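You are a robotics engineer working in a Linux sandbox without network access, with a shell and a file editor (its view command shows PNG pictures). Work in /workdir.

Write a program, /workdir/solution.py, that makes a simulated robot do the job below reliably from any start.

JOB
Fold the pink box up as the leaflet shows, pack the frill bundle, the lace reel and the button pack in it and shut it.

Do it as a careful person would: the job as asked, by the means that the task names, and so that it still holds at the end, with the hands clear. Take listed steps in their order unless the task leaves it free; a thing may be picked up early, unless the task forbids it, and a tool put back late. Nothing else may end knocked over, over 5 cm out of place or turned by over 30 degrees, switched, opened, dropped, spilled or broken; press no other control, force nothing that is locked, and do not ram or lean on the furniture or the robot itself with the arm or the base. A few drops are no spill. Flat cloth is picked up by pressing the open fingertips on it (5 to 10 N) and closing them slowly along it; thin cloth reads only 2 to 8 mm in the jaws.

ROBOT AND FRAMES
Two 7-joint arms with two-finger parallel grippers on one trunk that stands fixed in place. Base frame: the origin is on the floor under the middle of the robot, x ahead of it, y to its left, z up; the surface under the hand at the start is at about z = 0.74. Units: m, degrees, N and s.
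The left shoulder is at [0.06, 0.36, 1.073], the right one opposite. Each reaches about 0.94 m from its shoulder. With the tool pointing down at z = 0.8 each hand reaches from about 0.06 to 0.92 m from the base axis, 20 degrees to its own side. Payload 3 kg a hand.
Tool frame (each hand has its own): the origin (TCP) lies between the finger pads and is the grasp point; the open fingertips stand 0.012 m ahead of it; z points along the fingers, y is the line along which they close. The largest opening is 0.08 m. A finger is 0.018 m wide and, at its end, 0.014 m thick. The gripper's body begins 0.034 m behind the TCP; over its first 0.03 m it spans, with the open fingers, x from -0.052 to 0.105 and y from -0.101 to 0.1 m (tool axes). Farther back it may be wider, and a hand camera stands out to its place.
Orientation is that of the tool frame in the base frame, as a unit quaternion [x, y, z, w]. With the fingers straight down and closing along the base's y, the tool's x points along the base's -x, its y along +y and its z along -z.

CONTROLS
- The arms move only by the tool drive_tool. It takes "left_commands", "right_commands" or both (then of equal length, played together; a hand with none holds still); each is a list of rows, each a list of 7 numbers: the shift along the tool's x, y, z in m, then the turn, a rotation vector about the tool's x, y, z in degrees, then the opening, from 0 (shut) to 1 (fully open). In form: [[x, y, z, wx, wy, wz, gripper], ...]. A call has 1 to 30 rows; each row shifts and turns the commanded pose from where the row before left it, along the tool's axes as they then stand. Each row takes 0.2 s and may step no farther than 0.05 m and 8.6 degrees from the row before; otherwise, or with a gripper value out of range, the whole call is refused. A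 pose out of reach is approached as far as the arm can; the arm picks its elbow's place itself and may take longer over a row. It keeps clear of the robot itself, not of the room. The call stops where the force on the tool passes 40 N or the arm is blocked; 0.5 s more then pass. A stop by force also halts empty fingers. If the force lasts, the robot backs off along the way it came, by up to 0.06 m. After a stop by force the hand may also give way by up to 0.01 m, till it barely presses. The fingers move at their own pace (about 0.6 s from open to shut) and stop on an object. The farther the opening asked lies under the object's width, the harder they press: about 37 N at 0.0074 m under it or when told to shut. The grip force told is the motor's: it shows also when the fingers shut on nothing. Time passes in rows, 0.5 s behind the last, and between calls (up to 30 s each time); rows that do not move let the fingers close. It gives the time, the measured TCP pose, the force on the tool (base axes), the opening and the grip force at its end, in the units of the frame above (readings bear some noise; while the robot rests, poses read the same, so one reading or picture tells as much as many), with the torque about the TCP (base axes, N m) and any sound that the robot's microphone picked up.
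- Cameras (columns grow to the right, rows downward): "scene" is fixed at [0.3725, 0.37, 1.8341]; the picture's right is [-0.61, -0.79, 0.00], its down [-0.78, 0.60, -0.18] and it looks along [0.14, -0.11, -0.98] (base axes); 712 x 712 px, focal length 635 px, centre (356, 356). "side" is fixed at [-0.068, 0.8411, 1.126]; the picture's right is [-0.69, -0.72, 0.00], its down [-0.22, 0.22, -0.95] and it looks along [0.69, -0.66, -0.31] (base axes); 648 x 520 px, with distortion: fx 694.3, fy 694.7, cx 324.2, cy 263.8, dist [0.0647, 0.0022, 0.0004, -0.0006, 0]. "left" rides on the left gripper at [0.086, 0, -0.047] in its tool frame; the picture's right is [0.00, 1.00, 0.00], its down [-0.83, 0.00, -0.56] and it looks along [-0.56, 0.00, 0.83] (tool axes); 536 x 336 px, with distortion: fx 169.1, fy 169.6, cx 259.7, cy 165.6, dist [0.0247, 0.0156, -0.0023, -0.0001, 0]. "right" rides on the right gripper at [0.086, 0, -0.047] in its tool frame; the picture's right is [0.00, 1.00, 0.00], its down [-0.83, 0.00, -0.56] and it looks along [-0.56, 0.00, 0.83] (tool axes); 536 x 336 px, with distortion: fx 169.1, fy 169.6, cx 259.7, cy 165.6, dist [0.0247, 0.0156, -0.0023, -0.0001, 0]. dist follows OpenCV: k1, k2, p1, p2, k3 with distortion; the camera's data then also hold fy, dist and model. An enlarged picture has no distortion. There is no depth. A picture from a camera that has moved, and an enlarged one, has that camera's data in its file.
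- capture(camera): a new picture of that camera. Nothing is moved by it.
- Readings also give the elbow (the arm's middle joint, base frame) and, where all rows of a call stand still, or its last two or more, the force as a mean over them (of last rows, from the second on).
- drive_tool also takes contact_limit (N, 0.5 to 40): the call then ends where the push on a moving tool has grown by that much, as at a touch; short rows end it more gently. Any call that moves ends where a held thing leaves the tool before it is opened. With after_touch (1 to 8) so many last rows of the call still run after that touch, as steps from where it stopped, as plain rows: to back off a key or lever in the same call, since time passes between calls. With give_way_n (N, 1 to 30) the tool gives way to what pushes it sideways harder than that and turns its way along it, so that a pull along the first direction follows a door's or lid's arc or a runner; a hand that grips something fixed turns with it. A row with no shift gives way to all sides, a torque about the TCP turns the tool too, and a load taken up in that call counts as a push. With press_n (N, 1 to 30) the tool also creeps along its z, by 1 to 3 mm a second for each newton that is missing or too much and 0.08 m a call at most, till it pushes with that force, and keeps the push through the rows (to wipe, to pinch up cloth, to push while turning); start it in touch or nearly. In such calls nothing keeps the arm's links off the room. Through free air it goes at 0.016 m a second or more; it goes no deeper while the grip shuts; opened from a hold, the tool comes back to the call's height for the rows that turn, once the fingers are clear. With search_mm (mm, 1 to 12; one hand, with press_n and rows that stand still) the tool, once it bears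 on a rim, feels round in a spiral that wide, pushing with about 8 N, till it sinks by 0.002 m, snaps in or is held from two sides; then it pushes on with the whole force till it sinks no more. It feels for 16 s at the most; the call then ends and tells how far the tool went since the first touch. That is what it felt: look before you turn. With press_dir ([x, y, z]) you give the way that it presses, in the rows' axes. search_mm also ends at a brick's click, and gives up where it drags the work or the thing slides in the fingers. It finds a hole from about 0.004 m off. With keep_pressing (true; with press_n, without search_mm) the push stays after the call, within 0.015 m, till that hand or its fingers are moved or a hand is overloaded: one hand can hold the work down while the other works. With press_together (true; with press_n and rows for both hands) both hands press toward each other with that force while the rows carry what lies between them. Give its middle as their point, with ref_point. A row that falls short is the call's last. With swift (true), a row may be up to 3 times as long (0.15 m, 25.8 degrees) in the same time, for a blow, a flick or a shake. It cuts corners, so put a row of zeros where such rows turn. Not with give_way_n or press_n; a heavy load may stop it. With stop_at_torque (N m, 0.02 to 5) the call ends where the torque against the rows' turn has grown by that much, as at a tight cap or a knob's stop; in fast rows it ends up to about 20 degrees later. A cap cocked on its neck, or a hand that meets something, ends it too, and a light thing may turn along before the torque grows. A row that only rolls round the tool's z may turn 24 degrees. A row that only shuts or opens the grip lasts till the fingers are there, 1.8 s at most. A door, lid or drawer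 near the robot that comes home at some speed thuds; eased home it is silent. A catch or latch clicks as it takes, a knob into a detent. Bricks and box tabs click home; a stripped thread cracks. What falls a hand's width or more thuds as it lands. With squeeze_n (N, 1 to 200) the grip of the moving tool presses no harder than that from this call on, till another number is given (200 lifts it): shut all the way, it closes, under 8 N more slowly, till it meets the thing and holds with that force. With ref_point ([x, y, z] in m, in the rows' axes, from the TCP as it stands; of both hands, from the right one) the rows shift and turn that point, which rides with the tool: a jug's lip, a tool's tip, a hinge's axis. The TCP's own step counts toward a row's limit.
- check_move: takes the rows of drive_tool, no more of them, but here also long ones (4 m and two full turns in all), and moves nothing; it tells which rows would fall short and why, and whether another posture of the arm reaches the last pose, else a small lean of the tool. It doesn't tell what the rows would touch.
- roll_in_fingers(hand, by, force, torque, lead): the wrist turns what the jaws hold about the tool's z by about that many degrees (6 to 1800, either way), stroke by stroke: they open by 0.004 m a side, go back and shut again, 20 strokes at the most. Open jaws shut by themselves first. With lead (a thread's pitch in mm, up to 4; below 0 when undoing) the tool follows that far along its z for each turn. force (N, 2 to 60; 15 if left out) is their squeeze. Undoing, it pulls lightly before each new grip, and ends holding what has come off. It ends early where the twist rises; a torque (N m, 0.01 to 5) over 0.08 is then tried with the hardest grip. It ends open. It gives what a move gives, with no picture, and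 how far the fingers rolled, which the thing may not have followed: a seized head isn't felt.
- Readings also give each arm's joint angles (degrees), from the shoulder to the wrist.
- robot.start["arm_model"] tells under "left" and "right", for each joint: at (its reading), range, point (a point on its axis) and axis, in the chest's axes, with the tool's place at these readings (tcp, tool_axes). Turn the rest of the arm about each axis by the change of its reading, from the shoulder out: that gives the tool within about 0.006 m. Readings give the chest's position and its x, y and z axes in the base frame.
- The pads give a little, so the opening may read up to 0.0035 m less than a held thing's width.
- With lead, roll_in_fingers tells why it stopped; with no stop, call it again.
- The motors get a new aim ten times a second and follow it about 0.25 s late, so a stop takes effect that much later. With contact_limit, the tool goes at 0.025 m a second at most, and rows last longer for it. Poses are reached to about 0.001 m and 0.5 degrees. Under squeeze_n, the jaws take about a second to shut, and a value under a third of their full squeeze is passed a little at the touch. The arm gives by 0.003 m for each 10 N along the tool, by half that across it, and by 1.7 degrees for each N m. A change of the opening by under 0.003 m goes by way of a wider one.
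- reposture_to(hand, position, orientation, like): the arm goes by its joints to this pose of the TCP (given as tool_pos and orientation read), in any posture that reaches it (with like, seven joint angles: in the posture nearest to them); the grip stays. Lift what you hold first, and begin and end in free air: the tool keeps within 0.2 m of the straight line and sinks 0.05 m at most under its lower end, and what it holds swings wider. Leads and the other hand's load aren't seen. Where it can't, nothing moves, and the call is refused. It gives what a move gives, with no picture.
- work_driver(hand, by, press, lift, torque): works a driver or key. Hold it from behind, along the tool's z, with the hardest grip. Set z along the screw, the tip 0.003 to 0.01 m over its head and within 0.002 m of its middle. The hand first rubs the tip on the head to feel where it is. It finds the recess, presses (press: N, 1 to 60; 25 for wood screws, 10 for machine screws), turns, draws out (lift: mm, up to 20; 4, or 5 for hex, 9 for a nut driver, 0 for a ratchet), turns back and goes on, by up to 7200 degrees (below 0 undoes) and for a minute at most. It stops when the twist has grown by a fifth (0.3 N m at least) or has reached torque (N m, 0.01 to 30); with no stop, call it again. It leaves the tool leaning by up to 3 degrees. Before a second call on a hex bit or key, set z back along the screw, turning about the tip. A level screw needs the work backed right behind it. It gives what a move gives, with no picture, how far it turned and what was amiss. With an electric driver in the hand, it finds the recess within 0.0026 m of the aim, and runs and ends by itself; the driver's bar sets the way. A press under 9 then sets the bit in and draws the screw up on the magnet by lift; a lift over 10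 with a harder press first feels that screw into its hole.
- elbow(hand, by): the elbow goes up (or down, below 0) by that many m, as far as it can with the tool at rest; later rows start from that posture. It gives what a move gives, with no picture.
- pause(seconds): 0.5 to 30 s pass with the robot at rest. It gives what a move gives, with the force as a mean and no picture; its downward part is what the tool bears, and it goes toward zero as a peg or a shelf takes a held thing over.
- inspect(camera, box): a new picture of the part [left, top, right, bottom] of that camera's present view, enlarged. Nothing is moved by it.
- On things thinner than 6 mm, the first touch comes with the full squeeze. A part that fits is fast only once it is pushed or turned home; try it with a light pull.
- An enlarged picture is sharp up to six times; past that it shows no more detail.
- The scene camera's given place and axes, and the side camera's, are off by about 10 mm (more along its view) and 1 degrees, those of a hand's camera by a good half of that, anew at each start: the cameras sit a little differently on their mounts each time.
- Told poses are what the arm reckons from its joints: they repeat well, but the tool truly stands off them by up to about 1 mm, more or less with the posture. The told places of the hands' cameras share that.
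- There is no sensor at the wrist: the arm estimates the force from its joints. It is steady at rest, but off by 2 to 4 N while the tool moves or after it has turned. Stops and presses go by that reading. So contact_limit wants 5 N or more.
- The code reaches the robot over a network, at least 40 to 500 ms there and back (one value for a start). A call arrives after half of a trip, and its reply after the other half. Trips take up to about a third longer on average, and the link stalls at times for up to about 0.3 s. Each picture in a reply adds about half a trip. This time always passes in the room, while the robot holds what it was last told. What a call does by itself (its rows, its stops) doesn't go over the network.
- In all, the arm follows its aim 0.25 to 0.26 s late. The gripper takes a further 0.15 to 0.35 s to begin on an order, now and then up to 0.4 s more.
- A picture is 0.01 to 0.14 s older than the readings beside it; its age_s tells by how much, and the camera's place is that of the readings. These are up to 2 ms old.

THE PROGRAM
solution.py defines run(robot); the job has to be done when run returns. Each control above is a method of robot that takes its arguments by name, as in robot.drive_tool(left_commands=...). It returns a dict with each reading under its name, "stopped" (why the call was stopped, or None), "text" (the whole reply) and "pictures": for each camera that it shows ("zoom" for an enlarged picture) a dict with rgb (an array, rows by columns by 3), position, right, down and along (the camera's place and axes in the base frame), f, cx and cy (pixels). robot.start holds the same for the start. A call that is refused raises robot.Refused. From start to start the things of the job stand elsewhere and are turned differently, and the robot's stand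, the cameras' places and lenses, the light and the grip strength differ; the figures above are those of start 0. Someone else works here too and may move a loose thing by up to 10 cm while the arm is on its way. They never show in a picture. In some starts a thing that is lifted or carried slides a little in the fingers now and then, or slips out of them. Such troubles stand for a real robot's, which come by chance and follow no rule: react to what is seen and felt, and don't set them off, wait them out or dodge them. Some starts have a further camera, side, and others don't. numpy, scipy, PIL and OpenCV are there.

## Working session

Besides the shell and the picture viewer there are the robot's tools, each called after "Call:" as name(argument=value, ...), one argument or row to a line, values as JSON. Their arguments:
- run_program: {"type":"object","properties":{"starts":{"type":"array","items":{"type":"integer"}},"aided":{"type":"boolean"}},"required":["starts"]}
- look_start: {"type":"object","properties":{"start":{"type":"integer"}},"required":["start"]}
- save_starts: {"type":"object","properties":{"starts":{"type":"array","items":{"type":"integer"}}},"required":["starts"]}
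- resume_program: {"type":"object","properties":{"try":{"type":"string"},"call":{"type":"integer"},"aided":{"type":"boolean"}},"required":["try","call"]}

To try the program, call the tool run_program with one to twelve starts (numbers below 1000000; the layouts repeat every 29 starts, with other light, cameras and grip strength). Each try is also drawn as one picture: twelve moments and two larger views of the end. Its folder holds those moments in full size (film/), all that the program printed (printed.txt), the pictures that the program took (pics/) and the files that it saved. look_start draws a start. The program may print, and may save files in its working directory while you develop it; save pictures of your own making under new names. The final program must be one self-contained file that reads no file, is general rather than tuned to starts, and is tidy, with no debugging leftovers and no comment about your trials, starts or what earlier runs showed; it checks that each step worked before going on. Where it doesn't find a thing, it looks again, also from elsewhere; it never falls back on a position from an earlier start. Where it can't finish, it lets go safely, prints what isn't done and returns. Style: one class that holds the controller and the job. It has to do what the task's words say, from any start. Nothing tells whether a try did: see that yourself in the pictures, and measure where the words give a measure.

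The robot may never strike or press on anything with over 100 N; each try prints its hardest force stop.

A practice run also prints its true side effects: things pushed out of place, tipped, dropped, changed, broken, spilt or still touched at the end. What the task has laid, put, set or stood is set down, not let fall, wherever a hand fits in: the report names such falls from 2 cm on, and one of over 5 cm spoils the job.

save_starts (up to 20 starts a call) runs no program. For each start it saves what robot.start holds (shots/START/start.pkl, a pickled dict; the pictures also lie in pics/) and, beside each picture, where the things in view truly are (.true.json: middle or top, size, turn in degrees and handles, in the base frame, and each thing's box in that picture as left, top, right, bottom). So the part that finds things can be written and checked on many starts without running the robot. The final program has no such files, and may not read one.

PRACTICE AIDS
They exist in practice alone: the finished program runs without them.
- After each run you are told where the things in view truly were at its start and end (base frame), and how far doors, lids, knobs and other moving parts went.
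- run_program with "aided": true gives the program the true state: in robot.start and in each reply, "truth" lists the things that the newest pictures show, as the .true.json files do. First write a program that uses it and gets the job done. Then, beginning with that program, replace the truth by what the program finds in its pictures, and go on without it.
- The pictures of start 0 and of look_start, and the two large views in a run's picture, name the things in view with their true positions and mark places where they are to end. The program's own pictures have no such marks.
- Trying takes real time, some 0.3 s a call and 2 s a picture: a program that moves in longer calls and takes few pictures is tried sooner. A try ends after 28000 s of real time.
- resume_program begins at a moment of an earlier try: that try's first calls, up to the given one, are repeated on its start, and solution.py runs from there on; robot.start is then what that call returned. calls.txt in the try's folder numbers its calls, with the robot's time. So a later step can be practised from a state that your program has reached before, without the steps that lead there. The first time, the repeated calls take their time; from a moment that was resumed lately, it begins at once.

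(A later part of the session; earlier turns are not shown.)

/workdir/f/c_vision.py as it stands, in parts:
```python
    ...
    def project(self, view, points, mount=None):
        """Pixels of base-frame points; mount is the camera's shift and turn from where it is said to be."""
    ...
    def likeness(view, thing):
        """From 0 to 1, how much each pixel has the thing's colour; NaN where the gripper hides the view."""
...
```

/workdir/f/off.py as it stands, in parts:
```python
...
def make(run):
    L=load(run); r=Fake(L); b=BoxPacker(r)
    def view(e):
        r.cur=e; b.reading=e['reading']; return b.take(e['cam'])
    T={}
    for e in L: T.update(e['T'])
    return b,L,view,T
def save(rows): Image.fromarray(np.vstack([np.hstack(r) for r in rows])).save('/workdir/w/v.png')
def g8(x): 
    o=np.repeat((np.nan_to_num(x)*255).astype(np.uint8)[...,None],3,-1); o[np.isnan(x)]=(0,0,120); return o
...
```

```bash
cd /workdir; cat f/b_motion.py f/d_survey.py; cat f/off.py f/dev.py
```

```text
class BoxPacker:
    def __init__(self, robot):
        self.robot = robot
        self.troubles = RuntimeError, ValueError, robot.Refused
        self.reading = robot.start
        self.hand = {FRONT: 'left', LID: 'right'}
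        self.aim = {hand: self.measured(hand) for hand in HANDS}
        self.opening = {hand: self.reading[hand + '_finger_gap'] * 1000 for hand in HANDS}
        self.clicks = 0
        self.white = {}
        self.box = np.zeros(3 + len(CREASES))
        self.items = {}
        self.held = None
        self.lean = np.zeros(2)
        self.places = {}
        self.mounts = {camera: np.zeros(6) for camera in ('scene', *HANDS)}
        self.set_frame((470, 0, 180))

    # ---------------------------------------------------------------- frames and poses

    def set_frame(self, place):
        """Puts the box frame at (x, y, yaw); it is mirrored if the lid lies to the robot's left."""
        self.place = vec(*place)
        self.origin = vec(place[0], place[1], TABLE)
        self.axes = turn(EZ * place[2]) @ self.handedness()

    def handedness(self):
        return np.diag([1 if self.hand[LID] == 'right' else -1, 1, 1])

    def pose(self, tip, along=-EZ, camera=EX, gap=None):
        return tool_pose(self.origin + self.axes @ vec(*tip), self.axes @ along, self.axes @ camera, gap)

    def shifted(self, arm, by=(0, 0, 0), gap=None):
        position, axes = self.aim[self.hand[arm]]
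        return position + self.axes @ vec(*by), axes, gap

    def lifted(self, arm, height):
        """The path straight up to a height, empty if the fingertips are higher already."""
        rise = height - self.tip(arm)[2]
        return [self.shifted(arm, (0, 0, rise))] if rise > 5 else []

    def pitched(self, pose, angle, pivot):
        """A pose turned about the line along X through pivot."""
        spin = self.axes @ turn(EX * angle) @ self.axes.T
        centre = self.origin + self.axes @ vec(*pivot)
        return centre + spin @ (pose[0] - centre), spin @ pose[1], pose[2]

    def measured(self, hand):
        return (vec(*self.reading[hand + '_tool_pos']) * 1000,
                Rotation.from_quat(self.reading[hand + '_orientation']).as_matrix())

    def tip(self, arm):
        position, axes = self.measured(self.hand[arm])
        return self.axes.T @ (position + TIP * axes[:, 2] - self.origin)

    def gap(self, arm):
        return self.reading[self.hand[arm] + '_finger_gap'] * 1000

    def force(self, arm):
        return self.axes.T @ vec(*self.reading[self.hand[arm] + '_contact_force'])

    # ---------------------------------------------------------------- motion

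    def interpolate(self, hand, path, step, swing):
        (position, axes), gap, poses = self.aim[hand], self.opening[hand], []
        for target, target_axes, new_gap in path:
            gap = gap if new_gap is None else new_gap
            spin = turn_between(axes, target_axes)
            count = int(np.ceil(max(np.linalg.norm(target - position) / step, np.linalg.norm(spin) / swing, 0.5) - 1e-6))
            poses += [(position + (target - position) * part, axes @ turn(spin * part), gap)
                      for part in np.arange(1, count + 1) / count]
            position, axes = target, target_axes
        return poses

    def row_to(self, hand, target, target_axes, gap):
        """The next row toward a pose. Rows are rounded as the robot rounds them, so that no error adds up."""
        position, axes = self.aim[hand]
        shift, spin = np.round(axes.T @ (target - position), 1), np.round(turn_between(axes, target_axes), 1)
        self.aim[hand], self.opening[hand] = (position + axes @ shift, axes @ turn(spin)), gap
        return [*map(float, shift / 1000), *map(float, spin), float(np.clip(gap / 80, 0, 1))]

    def move_both(self, front, lid, step=45, swing=8, still=0, slack=5, again=0, **options):
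        """Plays the two arms' paths together; raises RuntimeError if they are stopped or end over slack short.

        Card that slides out from between open fingers is no reason to stop, and a move that takes a load
        off may go on after as many stops as again allows.
        """
        paths = {self.hand[arm]: self.interpolate(self.hand[arm], path, step, swing)
                 for arm, path in ((FRONT, front), (LID, lid)) if path}
        length = max((len(poses) + still for poses in paths.values()), default=0)
        for first in range(0, length, 30):
            commands = {hand + '_commands': [self.row_to(hand, *poses[min(index, len(poses) - 1)])
                                             for index in range(first, min(first + 30, length))]
                        for hand, poses in paths.items()}
            self.reading = self.robot.drive_tool(**commands, **options)
            self.clicks += self.reading['text'].count('click')
            stopped, short = self.reading['stopped'], 'short' in self.reading['text']
            miss = max(self.miss(hand) for hand in paths)
            for hand in HANDS:
                if stopped or hand in paths and (short or self.strayed(hand)):
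                    self.aim[hand] = self.measured(hand)
            slid = stopped and 'left the tool' in stopped and self.opening[re.search(r'(\w+) hand', stopped)[1]] > 0
            if slid or stopped and again:
                row = first + int(re.search(r'row (\d+)', stopped)[1])
                rest = [paths.get(self.hand[arm], []) for arm in ARMS]
                return self.move_both(*(poses[min(row, len(poses) - 1):] for poses in rest), step=step, swing=swing,
                                      still=still, slack=slack, again=max(again - 1, 0), **options)
            if stopped and 'contact_limit' in options:
                return
            if stopped or short and miss > slack:
                raise RuntimeError(stopped or 'a pose is out of reach')

    def move(self, arm, *path, **options):
        self.move_both(*((path, ()) if arm == FRONT else ((), path)), **options)

    def miss(self, hand):
        """How far a hand is from where it was sent; a degree counts as 2 mm."""
        (position, axes), (target, target_axes) = self.measured(hand), self.aim[hand]
        return max(np.linalg.norm(position - target), 2 * np.linalg.norm(turn_between(axes, target_axes)))

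    def strayed(self, hand):
        """True if a hand that is up in the free air is not where it was sent."""
        return self.measured(hand)[0][2] > TABLE + 85 and self.miss(hand) > 4

    def reposture(self, hand, position, axes, like):
        """Takes a hand to a pose by the arm's joints, in the posture nearest to the given joint angles."""
        self.reading = self.robot.reposture_to(hand=hand, position=(position / 1000).tolist(), like=list(like),
                                               orientation=Rotation.from_matrix(axes).as_quat().tolist())
        self.aim[hand] = self.measured(hand) if self.reading['stopped'] else (position, axes)

    def settle(self):
        """In free air: raises an elbow that has swung to the side, and puts a hand that is a little off on its aim."""
        for hand, side in zip(HANDS, (1, -1)):
            tool, elbow = (vec(*self.reading[hand + part][:2]) * 1000 - vec(*SHOULDER) * (1, side)
                           for part in ('_tool_pos', '_elbow'))
            if abs(tool[0] * elbow[1] - tool[1] * elbow[0]) > 45 * np.linalg.norm(tool):
                self.reading = self.robot.elbow(hand=hand, by=0.15)
            if self.miss(hand) > 1.2:
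                self.reposture(hand, *self.aim[hand], self.reading[hand + '_joint angles'])

    def unwind(self):
        """Takes a lifted arm that has a joint near its end back to the posture in which it began."""
        for arm, hand in self.hand.items():
            joints = self.robot.start['arm_model'][hand]
            room = np.abs(vec(*joints['range']) - vec(*self.reading[hand + '_joint angles'])[:, None]).min()
            if room < 5 and self.tip(arm)[2] > 140:
                self.reposture(hand, *self.aloft(arm)[-1][:2], joints['at'])

    def wait(self, seconds):
        self.reading = self.robot.pause(seconds=seconds)
        self.clicks += self.reading['text'].count('click')

    def move_pair(self, path, **options):
        """Moves both arms; path(arm) gives the poses of each."""
        self.move_both(path(FRONT), path(LID), **options)

    def carry(self, arms, goal):
        """Takes the box, held by the given arms, and its frame to the goal (x, y, yaw); the arms keep in step."""
        start, origin, axes = self.place, self.origin, self.axes
        rows = int(np.linalg.norm(goal[:2] - start[:2]) / 9 + abs(goal[2] - start[2]) / 2) + 1
        paths = {arm: [] for arm in ARMS}
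        for part in np.arange(1, rows + 1) / rows:
            self.set_frame(start + part * (goal - start))
            spin = self.axes @ axes.T
            for arm in arms:
                position, tool = self.aim[self.hand[arm]]
                paths[arm].append((self.origin + spin @ (position - origin), spin @ tool, None))
        self.box[:3] = goal
        self.move_pair(paths.get)

    def grip(self, arm, thinnest, thickest, **options):
        self.move(arm, self.shifted(arm, gap=0), **options)
        if not thinnest <= self.gap(arm) <= thickest:
            raise RuntimeError(f'the fingers shut at {self.gap(arm):.0f} mm')

    def let_go(self, arm):
        self.move(arm, self.shifted(arm, gap=30))
        self.move(arm, self.shifted(arm, (0, 0, 75)))

    def reach_edges(self, arms, pose_at):
        """Sets these arms' fingertips beside edges of the flat card and returns their heights, just clear of the table.

        pose_at(arm, height, clear) is the pose that far outside the edge. The table's height is felt on the card.
        """
        def follow(stops, step):
            self.move_pair(lambda arm: [pose_at(arm, *stop) for stop in stops(arm)] if arm in arms else [], step=step)

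        def height(arm):
            return self.measured(self.hand[arm])[0][2] - pose_at(arm, 0, 0)[0][2]

        follow(lambda arm: [(20, -10)], 45)
        follow(lambda arm: [(6, -10)], 8)
        follow(lambda arm: [(0.8, -10)], 1)
        if max(map(height, arms)) > 6:
            raise RuntimeError('something lies on the card or under it')
        wanted = {arm: min(height(arm) - 2.2, 1.8) for arm in arms}
        follow(lambda arm: [(18, -10), (18, 8), (6, 8)], 15)
        follow(lambda arm: [(wanted[arm], 8)], 1)
        return {arm: wanted[arm] - np.clip(height(arm) - wanted[arm], 0, 1.2) for arm in arms}

    def withdraw(self):
        """Opens both hands, draws them back from whatever they touch and lifts them apart."""
        def opened(arm):
            return [self.shifted(arm, gap=min(80, self.gap(arm) + 16))]

        def backed(arm):
            position, axes = self.aim[self.hand[arm]]
            return [(position - 45 * axes[:, 2], axes, None)]

        def lifted(arm):
            position, axes = self.aim[self.hand[arm]]
            return [(position + (0, 50 * self.side_of(arm), max(0, 170 - self.tip(arm)[2])), axes, None)]

        self.aim = {hand: self.measured(hand) for hand in HANDS}
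        for path in (opened, backed, lifted):
            try:
                self.move_pair(path, step=15, still=2, slack=100, squeeze_n=200)
            except self.troubles as trouble:
                print(f'While drawing the hands back: {trouble}')

    # ---------------------------------------------------------------- the table

    def aloft(self, arm, x=420, y=450):
        """The path to a pose high over the arm's own side of the table."""
        return self.lifted(arm, 230) + [tool_pose(vec(x, y * self.side_of(arm), TABLE + 290), -EZ - EX / 4, -EX, 80)]

    def overview(self, *place):
        self.move_pair(lambda arm: self.aloft(arm, *place), still=3)
        return [self.take(hand) for hand in HANDS]

    def side_of(self, arm):
        return 1 if self.hand[arm] == 'left' else -1

    def locate_blank(self):
        """Finds the flat blank and which end its lid is at. Returns the views taken."""
        spots = MAP[20:-20:5, 60:-60:5, :2].reshape(-1, 2)
        views = self.overview() + [self.take('scene')]
        rough, _ = self.search(BOX, np.zeros_like(self.box), views, spots, range(0, 360, 12))
        middle = rough[:2] + 70 * heading(rough[2] + 90)
        for back, apart, height, outward in ((40, 190, 230, 0), (0, 170, 200, 90)):
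            x = np.clip(middle[0], 470, 600) - back
            self.move_pair(lambda arm: [self.hover((x, middle[1] + apart * self.side_of(arm)),
                                                   180 - outward * self.side_of(arm), height)], still=3)
            views += [self.take(hand) for hand in HANDS]
        fits = []
        for yaw in (rough[2], rough[2] + 180):
            near = self.spots_around(middle - 70 * heading(yaw + 90), 42, 7)
            state, _ = self.search(BOX, rough, views[3:], near, yaw + np.arange(-12, 13, 3))
            fits.append(self.fit(BOX, state, FLAT_SPREAD, views[3:], reaches=(14, 10, 7, 5)))
        self.box, _ = self.fit(BOX, max(fits, key=lambda found: found[1])[0], FLAT_SPREAD, views[3:], HANDS)
        self.hand = dict(zip(ARMS, HANDS if cos(self.box[2]) < 0 else HANDS[::-1]))
        self.set_frame(self.box[:3])
        return views

    def survey(self):
        """Finds the flat blank, and from several views of it how the cameras truly sit. Returns the high views."""
        for mount in self.mounts.values():
            mount[:] = 0
        views = self.locate_blank()
        close = views[3:]
        if self.borne_out(BOX, self.box, close) < 0.6:
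            raise RuntimeError('the flat box was not found')
        for reach, height, outward in ((210, 70, 90), (200, 110, -55)):
            self.move_pair(lambda arm: [self.hover(self.origin + self.axes @ vec(0, 70 + arm * reach, 0),
                                                   180 - outward * self.side_of(arm), height)], still=3)
            close += [self.take(hand) for hand in HANDS]
        self.box, _ = self.fit(BOX, self.box, FLAT_SPREAD, close, HANDS, (9, 6, 4, 3, 3, 3))
        if min(self.borne_out(BOX, self.box, [view]) for view in close) < 0.35:
            raise RuntimeError('the views of the flat box disagree')
        self.fit(BOX, self.box, FLAT_SPREAD / 1e4, views[2:3], ['scene'], (25, 18, 12, 9, 6, 4, 3))
        self.set_frame(self.box[:3])
        return views

    def footprint(self, outline, place, margin=0):
        """The cells of the table's map that an outline at (x, y, yaw) covers."""
        corners = vec(*outline) @ turn(EZ * place[2])[:2, :2].T + place[:2]
        cells = np.zeros(MAP.shape[:2], np.uint8)
        cv2.fillPoly(cells, [np.round((corners - MAP[0, 0, :2])[:, ::-1] / CELL).astype(np.int32)], 1)
        return self.clearance(cells > 0) <= margin

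    @staticmethod
    def clearance(blocked):
        return np.minimum(cv2.distanceTransform((~blocked).astype(np.uint8), cv2.DIST_L2, 5), 1000) * CELL

    def item_cells(self, name, margin=0):
        return self.footprint(RING if name == 'lace reel' else oblong(*ITEMS[name]), self.items[name], margin)

    def seek(self, name, views=()):
        """Finds an item anywhere on the table: in the views if it shows there, else from one place after another."""
        spots = MAP[::2, ::2][self.table[::2, ::2], :2]
        found = self.find_item(name, views, spots) if views else None
        for place in ((420, 450), (480, 170), (540, 400), (400, 200)):
            if found is None:
                found = self.find_item(name, self.overview(*place), spots)
        if found is None:
            raise RuntimeError(f'the {name} was not found')
        self.items[name] = found

    def seek_items(self, views):
        for name in ITEMS:
            self.seek(name, views)

    def from_above(self, view):
        pixels = self.project(view, MAP)
        return np.log([self.sample(view['rgb'][..., channel], pixels) for channel in range(3)])

    def map_table(self, views):
        """Finds the table by the tape along its edge, the items on it, and the cells where nothing else lies."""
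        tape, bare = np.zeros((2, *MAP.shape[:2]), bool)
        for view in views:
            red, green, blue = colour = self.from_above(view)
            sharp = self.steepness(view, MAP) > 0.59
            even = np.hypot(*np.gradient(green)) < 0.035
            tape |= sharp & (green - blue > 0.35) & (np.abs(red - green) < 0.2) & (green > -0.4)
            grey = (np.ptp(colour, axis=0) < 0.16) & (green > -0.6)
            bare |= ndimage.binary_opening(sharp & even & grey, np.ones((5, 5)))
        row = tape.sum(axis=1).argmax()
        if tape[row].sum() * CELL < 400:
            raise RuntimeError("the table's edge was not made out")
        ends = np.percentile(MAP[row, tape[row], 1], (1, 99))
        self.edge = MAP[row, 0, 0] - 20
        self.table = (MAP[..., 0] > self.edge + 20) & (MAP[..., 1] > ends[0] - 110) & (MAP[..., 1] < ends[1] + 110)
        self.seek_items([view for view in views if view['camera'] in HANDS])
        bare |= np.any([self.footprint(panel[3], self.box, 15) for panel in PANELS.values()], axis=0)
        bare |= np.any([self.item_cells(name, 12) for name in ITEMS], axis=0) | (MAP[..., 0] < self.edge + 45)
        parts, _ = ndimage.label(bare & self.table)
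        self.bare = ndimage.binary_closing(parts == np.bincount(parts[parts > 0]).argmax(), iterations=2)
# offline harness: builds a BoxPacker on logged pictures
import sys; sys.path.insert(0,'/workdir/f')
from data import *
import cv2
src=''.join(open('/workdir/f/'+f+'.py').read() for f in ('a_head','a2_model','b_motion','c_vision','d_survey','e_items','f_fold','g_lid','g_z'))
exec(compile(src,'sol','exec'))
np.set_printoptions(precision=1,suppress=True,linewidth=200)
class Fake:
    Refused=KeyError
    def __init__(s,log): s.log=log; s.start=log[0]['reading']
    def capture(s,camera): return {'pictures':{camera:s.cur['pic']}}
def make(run):
    L=load(run); r=Fake(L); b=BoxPacker(r)
    def view(e):
        r.cur=e; b.reading=e['reading']; return b.take(e['cam'])
    T={}
    for e in L: T.update(e['T'])
    return b,L,view,T
def save(rows): Image.fromarray(np.vstack([np.hstack(r) for r in rows])).save('/workdir/w/v.png')
def g8(x): 
    o=np.repeat((np.nan_to_num(x)*255).astype(np.uint8)[...,None],3,-1); o[np.isnan(x)]=(0,0,120); return o
def truebox(T):
    b=T['pink box']; a=b['yaw']
    for m,n in (('pink box lid flap','pink box inner wall'),('pink box back wall','pink box front wall')):
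        if m in T and n in T and (abs(T[m]['now'])<1 and abs(T[n]['now'])<1 or 'back' in m):
            v=np.array(T[m]['pivot'])-T[n]['pivot']; a=np.degrees(np.arctan2(v[1],v[0]))-90; break
    return vec(b['centre'][0]*1000,b['centre'][1]*1000,a)
def err(s,t): return np.r_[s[:2]-t[:2],wrap(s[2]-t[2])]
def draw(b,thing,state,v,rgb,k=2):
    im=cv2.resize(rgb,None,fx=k,fy=k,interpolation=cv2.INTER_CUBIC)
    pts,pl,n,seen,sh=b.contour(thing,state,v,3); px=b.project(v,b.placed(thing,state,pts,pl))
    for p,s in zip(px,sh): cv2.circle(im,tuple(np.round((p+.5)*k-.5).astype(int)),1,(0,255,0) if abs(s)<1.3 else (255,255,0) if s==s else (255,0,0),-1)
    return im

import pickle, base64, traceback
import sys
np.set_printoptions(precision=1, suppress=True, linewidth=200)
SHORT={'front wall':'fw','wall top':'wt','inner wall':'iw','back wall':'bw','lid':'lid','flap':'fl'}
def short(n): return SHORT.get(n) or n[0][0]+'FN'[n[1]>0]+('fb'[n[2]>0] if len(n)>2 else '')
ARM_MODEL={'left': {'at': [2.91, -20.35, 4.83, 152.86, 2.28, 47.47, 5.9], 'range': [[-164.0, 164.0], [-99.0, 99.0], [-164.0, 164.0], [6.0, 174.0], [-164.0, 164.0], [-33.0, 179.0], [-209.0, 119.0]]}, 'right': {'at': [30.26, -2.05, 5.25, 128.02, 0.21, 54.02, 35.46], 'range': [[-164.0, 164.0], [-99.0, 99.0], [-164.0, 164.0], [6.0, 174.0], [-164.0, 164.0], [-33.0, 179.0], [-209.0, 119.0]]}}
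class Proxy:
    def __init__(s,r): s.r=r; s.trace=[]; s.tag=''; s.start=r.start; s.n=0; s.T={}; s.fresh=set(); s.Refused=r.Refused; s.upd(r.start)
    def upd(s,o):
        t=o.get('truth'); s.fresh=set()
        for x in (t['things'] if isinstance(t,dict) else t or []): s.T[x['name']]=x; s.fresh.add(x['name'])
    def __getattr__(s,k):
        f=getattr(s.r,k)
        def g(**kw):
            s.n+=1; o=f(**kw); s.upd(o); s.last=o; s.trace.append((s.n,k,s.tag,{a:v for a,v in o.items() if a.startswith(('left_','right_')) or a in('t','stopped')})); return o
        return g
class Dev(BoxPacker):
    score=0; once=(); verbose=False; guided=False; tag=''
    def __init__(s,robot,state=None):
        p=Proxy(robot)
        if 'left_tool_pos' not in p.start: p.start=p.pause(seconds=0.5)
        if 'arm_model' not in p.start: p.start=dict(p.start,arm_model=ARM_MODEL)
        super().__init__(p); s.log=[]; s.snaps={}; s.notes=[]
        if state: s.__dict__.update(pickle.loads(base64.b64decode(state)))
    def snap(s,k):
        s.snaps[k]=(s.robot.n,pickle.dumps({a:v for a,v in s.__dict__.items() if a not in('robot','troubles','reading','log','snaps','notes','verbose','guided','tag','shown','cams','joints')}))
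    def take(s,camera):
        v=super().take(camera); p=dict(s.robot.last['pictures'][camera]); p.pop('rgb')
        s.log.append(dict(tag=s.tag,cam=camera,pic=p,truth=s.robot.last.get('truth'),box=s.box.copy(),items=dict(s.items),hand=dict(s.hand),white=dict(s.white),mounts={k:m.copy() for k,m in s.mounts.items()},
            reading={k:x for k,x in s.reading.items() if k not in('pictures','truth','arm_model')}))
        return v
    def tname(s,n):
        if isinstance(n,str): return 'pink box '+{'flap':'lid flap'}.get(n,n)
        lr='right' if n[1]*s.side_of(FRONT)>0 else 'left'
        return 'pink box '+lr+{'side':' side','wing':' lid wing'}.get(n[0],' '+('back' if n[-1]>0 else 'front')+' ear')
    def true(s):
        T=s.robot.T
        if 'pink box' not in T: return None
        b=T['pink box']; a=b['yaw']
        for m,n in (('pink box back wall','pink box front wall'),('pink box right side','pink box left side')):
            if m in s.robot.fresh and n in s.robot.fresh:
                v=np.array(T[m]['pivot'])-T[n]['pivot']; a=np.degrees(np.arctan2(v[1],v[0]))-(0 if 'side' in m else 90); break
        return vec(b['centre'][0]*1000,b['centre'][1]*1000,s.box[2]+wrap(a-s.box[2]),*[T.get(s.tname(n),{}).get('now',np.nan) for n in CREASES])
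    def angles(s):
        t=s.true()
        if t is None: return ''
        d=s.axes.T@(vec(*t[:2],TABLE)-s.origin)
        old=getattr(s,'shown',np.zeros(len(CREASES))); new=np.where(np.abs(t[3:]-old)>2,t[3:],old); s.shown=new
        return ' '.join(f'{short(n)}={a:.0f}' for n,a,b in zip(CREASES,new,old) if a!=b)+f" |{d[0]:.0f},{d[1]:.0f} y{wrap(t[2]-s.place[2]):.0f} t{s.robot.T['pink box']['tilt']:.0f}"
    def find_box(s,views,loose):
        s.log[-1]['loose']=list(loose); ok=super().find_box(views,loose); t=s.true(); s.share=s.borne_out(BOX,s.box,views)
        if t is None: print(f'  look {s.share:.2f}',s.box[:3],' '.join(f'{short(n)}={s.angle(n):.0f}' for n in loose)); return ok
        e=s.box-t; bad=np.abs(e[:2]).max()>3 or abs(e[2])>1.2 or not ok
        off=' '.join(f'{short(n)}={a:.0f}/{b:.0f}' for n,a,b in zip(CREASES,s.box[3:],t[3:]) if n in loose and len(loose)<5 or abs(a-b)>(20 if n[0]=='ear' else 8))
        if s.verbose or bad or s.share<0.85 or any(abs(x)>15 for n,x in zip(CREASES,e[3:]) if n in loose): print(f"  look {s.share:.2f} e{e[:3]} {off}",'BAD'*int(bad))
        if s.guided and (bad or np.nanmax(np.abs(e[3:]))>10): s.box=np.where(np.isnan(t),s.box,t); s.set_frame(t[:3]); return True
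        return ok
    def find_item(s,name,views,spots):
        f=super().find_item(name,views,spots); T=s.robot.T.get(name); s.log[-1].setdefault('sought',[]).append(name)
        if f is None: print(f' {name[:1]}?',end='')
        elif T:
            e=np.r_[f[:2]-np.multiply(T['centre'][:2],1000),wrap(f[2]-T['yaw'],180)*(name!='lace reel')]
            if s.verbose or views[0]['position'][2]<TABLE+150 and (np.abs(e[:2]).max()>5 or abs(e[2])>7): print(f"  {name[:5]} z{views[0]['position'][2]-TABLE:.0f} e{e}")
        return f
    def settle(s):
        n=s.robot.n; m=[s.miss(h) for h in HANDS]; super().settle()
        if s.robot.n>n and s.verbose or max(m)>2 or max(s.miss(h) for h in HANDS)>1.7: print('  settle',s.robot.n-n,np.array(m),np.array([s.miss(h) for h in HANDS]))
    def strayed(s,h):
        r=super().strayed(h)
        if r: print('  strayed',s.robot.n,h,s.measured(h)[0]-s.aim[h][0],turn_between(s.measured(h)[1],s.aim[h][1]))
        return r
    def note(s,*a): print(*[str(x).replace('np.float64','') for x in a],end=' ')
    def brief(s,n): print('%.0f'%s.robot.T.get(s.tname(n),{}).get('now',-99),end=' ')
    def show(s,tag):
        f=lambda v:','.join('%.0f'%x for x in v).replace('-0,','0,')
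        print(f'  {tag}:',*[f"{'FL'[a>0]}({f(s.tip(a))}) F({f(s.force(a))}) g{s.gap(a):.1f}" for a in ARMS],s.angles(),*([[round(x) for x in s.reading[s.hand[a]+'_joint angles']] for a in ARMS] if getattr(s,'joints',0) else ()))
    def move_both(s,front,lid,**kw):
        try: super().move_both(front,lid,**kw)
        except RuntimeError: s.show(f'STOP {s.robot.n}'); print('   ',[l[:150] for l in s.reading['text'].split('\n') if 'short' in l][:1]); raise
        ex=[l[:90] for l in s.reading['text'].split('\n') if 'heard' in l and 'click' not in l]
        ex+=[l[l.find('row'):][:110] for l in s.reading['text'].split('\n') if 'short' in l][:1]
        if ex: print('  ',s.robot.n,ex)
        if s.verbose: s.show(s.robot.n)
    def zoom(s,cam='side',p=(0,0,40),half=200):
        s.cams=getattr(s,'cams',{})
        if cam not in s.cams:
            c=dict(s.robot.capture(camera=cam)['pictures'][cam]); c['size']=c.pop('rgb').shape[:2]; s.cams[cam]=c; s.log.append(None)
        c=s.cams[cam]; q=(s.origin+s.axes@vec(*p))/1000-c['position']; z=q@c['along']
        u=q@c['right']/z*c['f']+c['cx']; v=q@c['down']/z*c['f']+c['cy']; d=half/1000/z*c['f']; H,W=c['size']; e=d*H/W
        s.robot.inspect(camera=cam,box=[int(max(0,u-d)),int(max(0,v-e)),int(min(W,u+d)),int(min(H,v+e))]); s.log.append(None)
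    def play(s,first=0,last=99,tries=True):
        s.__dict__.setdefault('held',None)
        try:
            for k,(_,pl,f,*a) in list(enumerate(s.steps()))[first:last]:
                s.snap(k); s.tag=f.__name__; s.robot.tag=k; print(k,end='; ')
                if tries and k not in s.once: s.attempt(pl,f,*a)
                else:
                    if pl: s.bring_to(pl)
                    f(*a)
            s.snap(k+1)
        except RuntimeError as e: print('FAILED',e); tries and s.recover()
        except Exception: traceback.print_exc()
        s.done()
    def done(s):
        s.snaps['end']=s.robot.n
        print('t',s.reading['t'],'calls',s.robot.n,s.angles()[-22:]); pickle.dump(s.log,open('log.pkl','wb')); pickle.dump(s.snaps,open('snaps.pkl','wb')); pickle.dump(s.robot.trace,open('trace.pkl','wb'))
```

```bash
cd /workdir; cat f/a2_model.py | sed -n 1,82p; cat f/data.py; ls runs | tail -8; cat runs/121_start81/printed.txt | tail -30; ls runs/121_start81/pics | tail -40
```

```text
def on_lid(back, lid, along, out=0):
    """Y and Z of the place along the lid from its crease and out from its middle plane, at these creases' angles."""
    return vec(81.5, HALF_CARD) + 53.2 * heading(back) + along * heading(back + lid) + out * underside(back + lid)


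def mirrored(half):
    return half + [(-x, y) for x, y in reversed(half)]


def oblong(length, width):
    return mirrored([(length / 2, -width / 2), (length / 2, width / 2)])


def blank_panels():
    """Each panel of the flat blank: its parent, a point on its crease, the way out from there, its outline."""
    panels = {
        'base': (None, (0, 0), (0, 0), mirrored([(101.5, -81.5), (101.5, 81.5)])),
        'front wall': ('base', (0, -81.5), (0, -1), mirrored([(103, -134.5), (103, -81.5)])),
        'wall top': ('front wall', (0, -134.5), (0, -1), mirrored([(99, -141.3), (99, -134.5)])),
        'inner wall': ('wall top', (0, -141.3), (0, -1), mirrored(
            [(38, -194), (39, -197), (72.5, -197), (73.5, -194), (95.7, -194), (99, -141.3)])),
        'back wall': ('base', (0, 81.5), (0, 1), mirrored([(101.2, 81.5), (101.2, 134.7)])),
        'lid': ('back wall', (0, 134.7), (0, 1), mirrored([(98, 134.7), (98, 287.7)])),
        'flap': ('lid', (0, 287.7), (0, 1), mirrored([(92.6, 287.7), (80.6, 332)])),
    }
    wing = [(97.2, 141), (106.7, 142.7), (113.7, 147.5), (125, 158.7), (133.7, 172.5),
            (142.5, 189.7), (142.5, 262.5), (97.2, 281)]
    wall = [(101.5, -79.6), (154.7, -79.6), (154.7, 77), (101.5, 77)]
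    ear = [(105, 78.3), (105, 138.5), (142.9, 138.5), (152.9, 118.5), (152.9, 78.3)]
    for side in (FAR, NEAR):
        panels['side', side] = 'base', (side * 101.5, 0), (side, 0), vec(*wall) * (side, 1)
        panels['wing', side] = 'lid', (side * 97.2, 0), (side, 0), vec(*wing) * (side, 1)
        for end in (FRONT, LID):
            panels['ear', side, end] = ('side', side), (0, end * 78.3), (0, end), vec(*ear) * (side, end) - (0, 1.3)
    return panels


def spaced(outline, spacing):
    """Points along a closed outline, its corners among them."""
    corners = vec(*outline)
    return np.vstack([np.linspace(start, end, int(np.linalg.norm(end - start) / spacing) + 1, endpoint=False)
                      for start, end in zip(corners, np.roll(corners, -1, axis=0))])


BOX = 'pink box'
PANELS = blank_panels()
PANEL_RIMS = [spaced(panel[3], 6) for panel in PANELS.values()]
CREASES = list(PANELS)[1:]
CREASE_AXES = np.cross([(*PANELS[name][2], 0) for name in CREASES], EZ)
# Panels that come in pairs: X of the crease, width, and Y of the place where the fingers work on them.
PAIRS = {'side': (101.5, 53.0, 0), 'wing': (97.2, 45.3, 224)}
# The table that the blank needs while it is slid and while it is folded.
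BLANK_AREA = mirrored([(125, -235), (170, -150), (170, 150), (155, 290), (110, 370)])
WORK_AREA = mirrored([(150, -300), (210, -230), (250, -40), (250, 200), (190, 315)])

# The items' length and width, their outlines at two heights, and their X, Y and yaw in the box.
ITEMS = {'frill bundle': (100, 52), 'lace reel': (52, 52), 'button pack': (80, 40)}
RING = [(26 * cos(angle), 26 * sin(angle)) for angle in range(0, 360, 15)]
ITEM_RIMS = {
    'frill bundle': {10: oblong(84, 52), 20: oblong(76, 44)},
    'lace reel': {0: RING, 20: RING},
    'button pack': {0: oblong(80, 40), 20: oblong(80, 40)},
}
PACKED = {'frill bundle': (-31, -17, 0), 'lace reel': (-36, 43, 90), 'button pack': (49, 30, 90)}
ITEM_HEIGHT = 20.0
GRASP_HEIGHT = 9.0

# The left shoulder, and the distances from it between which the fingers can grasp straight down.
SHOULDER = (60, 360)
NEAREST, FARTHEST = 325, 735

# A hand camera's place in its tool frame.
HAND_CAMERA = vec(86, 0, -47)

# How far a camera may sit off its told mount, and a flat blank off its rough fit.
MOUNT_SPREAD = vec(6, 6, 6, 0.6, 0.6, 0.6)
FLAT_SPREAD = vec(30, 30, 10, *[0.01] * len(CREASES))

# The table as a grid of cells, in the base frame.
CELL = 5
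MAP = np.stack(np.meshgrid(range(200, 900, CELL), range(-750, 750, CELL), [TABLE], indexing='ij'), axis=-1)[:, :, 0]
import glob,pickle,numpy as np
from PIL import Image
def load(run):
    log=pickle.load(open(run+'/log.pkl','rb'))
    fs=[f for f in sorted(glob.glob(run+'/pics/*.png')) if not f.split('/')[-1].startswith('000')]
    fs=fs[-len(log):]
    fs=[f for e,f in zip(log,fs) if e]; log=[e for e in log if e]
    for e,f in zip(log,fs):
        e['pic']['rgb']=np.array(Image.open(f).convert('RGB')); t=e['truth']
        e['T']={x['name']:x for x in ((t['things'] if isinstance(t,dict) else t) or [])}
    return log
119_start1004
119_start1005
119_start1015
119_start1016
119_start1017
119_start1018
120_start81
121_start81
17; Trying again, as dropped 15.
Nothing was put back, as the frill bundle slipped from the fingers.
  frill look [-82.1 -18.3  45. ] tilt 57 yaw -0 
  frill look [-80.7 -18.6  45. ] tilt 56 yaw -0 
  frill look [-21.3 -19.7  13. ] tilt 0 yaw 1 
  STOP 61: F(-173,-17,123) F(-7,1,-1) g80.0 L(-23,-20,129) F(5,-2,1) g80.0 fw=90 wt=80 iw=99 bw=38 fl=62 sF=90 wF=88 eFf=90 eFb=86 sN=89 wN=86 eNb=85 |1,-2 y-0 t0
    []
  settle 2 [1.1 2.5] [1.1 0.8]
  frill look [-21.9 -19.6  13. ] tilt 0 yaw 1 
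18; Trying again, as dropped -8.
Nothing was put back, as the lace reel slipped from the fingers.
  look 0.99 e[2.3 0.8 0.3] wt=96/80 sF=108/90 
  lace  look [151.9  41.1  10. ] tilt 180 yaw 1 
  lace  look [220.7  40.9  10. ] tilt 180 yaw 1 
  lace  look [221.5  42.   10. ] tilt 180 yaw 1 
 l? l? l? l? l?Trying again, as the lace reel was not found.
  look 1.00 e[ 2.1 -0.2  0. ] wt=100/80 iw=88/99 sF=106/90 
  lace  look [221.   41.4  10. ] tilt 180 yaw 1 
 l? l? l? l? l?FAILED the lace reel was not found
t 938.8 calls 154 eNf=90 |-0,-2 y-0 t0
514_left.json
514_left.png
515_right.json
515_right.png
517_left.json
517_left.png
518_right.json
518_right.png
520_left.json
520_left.png
521_right.json
521_right.png
523_left.json
523_left.png
524_right.json
524_right.png
530_left.json
530_left.png
531_right.json
531_right.png
532_scene.json
532_scene.png
534_right.json
534_right.png
536_left.json
536_left.png
537_right.json
537_right.png
539_left.json
539_left.png
540_right.json
540_right.png
542_left.json
542_left.png
543_right.json
543_right.png
545_left.json
545_left.png
546_right.json
546_right.png
```

```bash
cd /workdir/f; cat > t19.py <<'E'
from off import *
b,L,view,T=make('/workdir/runs/121_start81')
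idx=[i for i,e in enumerate(L) if 'lace reel' in e.get('sought',[])]
print(len(L),idx)
rows=[]
for i in idx[-10:][:6]:
  for j in (i-1,i):
    e=L[j]
    if e['cam']=='scene': continue
    b.white=e['white']; b.mounts=e['mounts']; v=view(e)
    t=T['lace reel']; p=np.multiply(t['centre'],1000)+(0,0,10); px=b.project(v,p)
    if not(30<px[0]<506 and 30<px[1]<306): continue
    x,y=px.astype(int); r=30
    rgb=e['pic']['rgb'][y-r:y+r,x-r:x+r]; lk=g8(b.likeness(v,'lace reel'))[y-r:y+r,x-r:x+r]
    print(j,e['cam'],v['position'],px,v['rgb'][y,x])
    rows.append(np.vstack([cv2.resize(a,None,fx=4,fy=4,interpolation=cv2.INTER_NEAREST) for a in (rgb,lk)]))
save([rows[:6]])
E
python3 t19.py
```

```text
43 [14, 15, 23, 25, 27, 29, 31, 34, 36, 38, 40, 42]
22 right [ 464.9 -366.4  988.9] [222.6 158.4] [1.3 1.2 1. ]
23 right [ 440.2 -178.   929.4] [222.3 141.3] [1.2 1.2 1.2]
25 right [ 350.2 -448.9 1108.1] [356.6 182.5] [0.8 0.8 0.8]
26 left [ 410.   169.9 1107.8] [ 67.7 160.8] [1. 1. 1.]
27 right [ 410.4 -169.6 1107.9] [235.6 159. ] [1.2 1.1 1.1]
29 right [ 470.1 -399.8 1108.3] [344.1 131.8] [1.2 1.1 1.1]
30 left [ 329.9  200.3 1107.8] [ 67.  195.7] [0.6 0.6 0.6]
31 right [ 330.5 -199.7 1108.3] [249.9 190.6] [1.4 1.3 1.3]
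33 right [ 464.5 -365.9  988.6] [221.7 158. ] [0.6 0.6 0.6]
34 right [ 440.6 -178.7  929.3] [222.7 141.1] [1.3 1.1 0.9]
```

View /workdir/w/v.png

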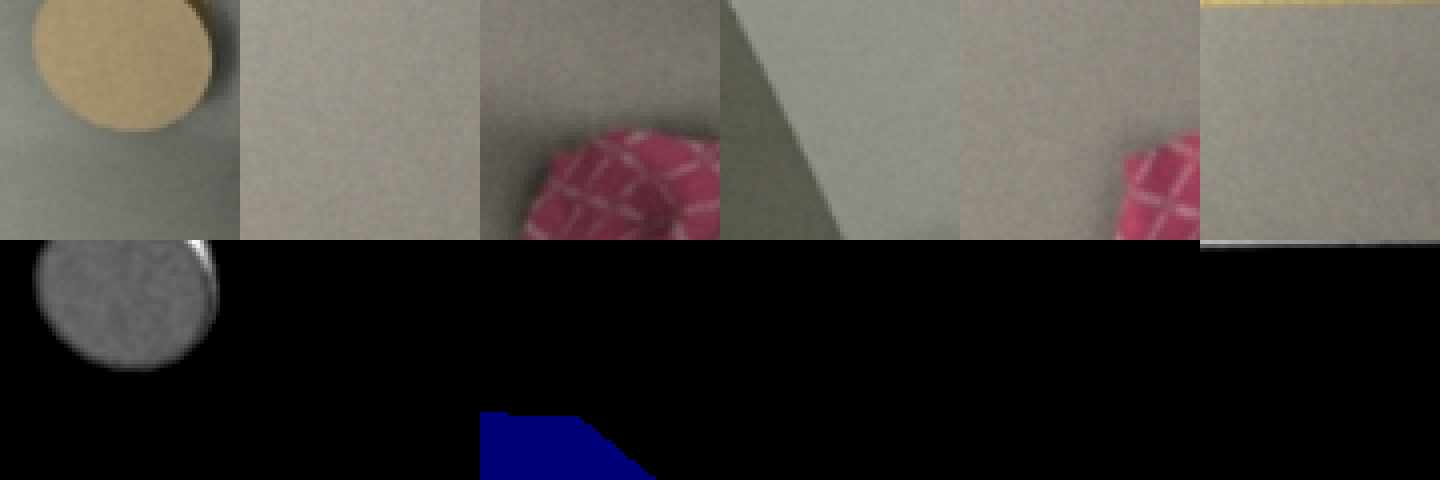

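```bash
cd /workdir/f; python3 - <<'E'
s=open('data.py').read()
s=s.replace("    fs=fs[-len(log):]\n","    if not any(e and e['cam']=='scene' for e in log): fs=[f for f in fs if 'scene' not in f]\n    fs=fs[-len(log):]\n")
open('data.py','w').write(s)
E
python3 t19.py
```

```text
43 [14, 15, 23, 25, 27, 29, 31, 34, 36, 38, 40, 42]
22 right [ 464.9 -366.4  988.9] [222.6 158.4] [1.  0.9 0.7]
23 right [ 440.2 -178.   929.4] [222.3 141.3] [1.3 1.2 0.9]
25 right [ 350.2 -448.9 1108.1] [356.6 182.5] [1.1 1.  0.8]
26 left [ 410.   169.9 1107.8] [ 67.7 160.8] [1.3 1.1 0.9]
27 right [ 410.4 -169.6 1107.9] [235.6 159. ] [1.2 1.1 0.9]
29 right [ 470.1 -399.8 1108.3] [344.1 131.8] [1.2 1.  0.8]
30 left [ 329.9  200.3 1107.8] [ 67.  195.7] [1.1 1.  0.8]
31 right [ 330.5 -199.7 1108.3] [249.9 190.6] [1.  0.9 0.7]
33 right [ 464.5 -365.9  988.6] [221.7 158. ] [1.  0.9 0.7]
34 right [ 440.6 -178.7  929.3] [222.7 141.1] [1.3 1.1 0.9]
```

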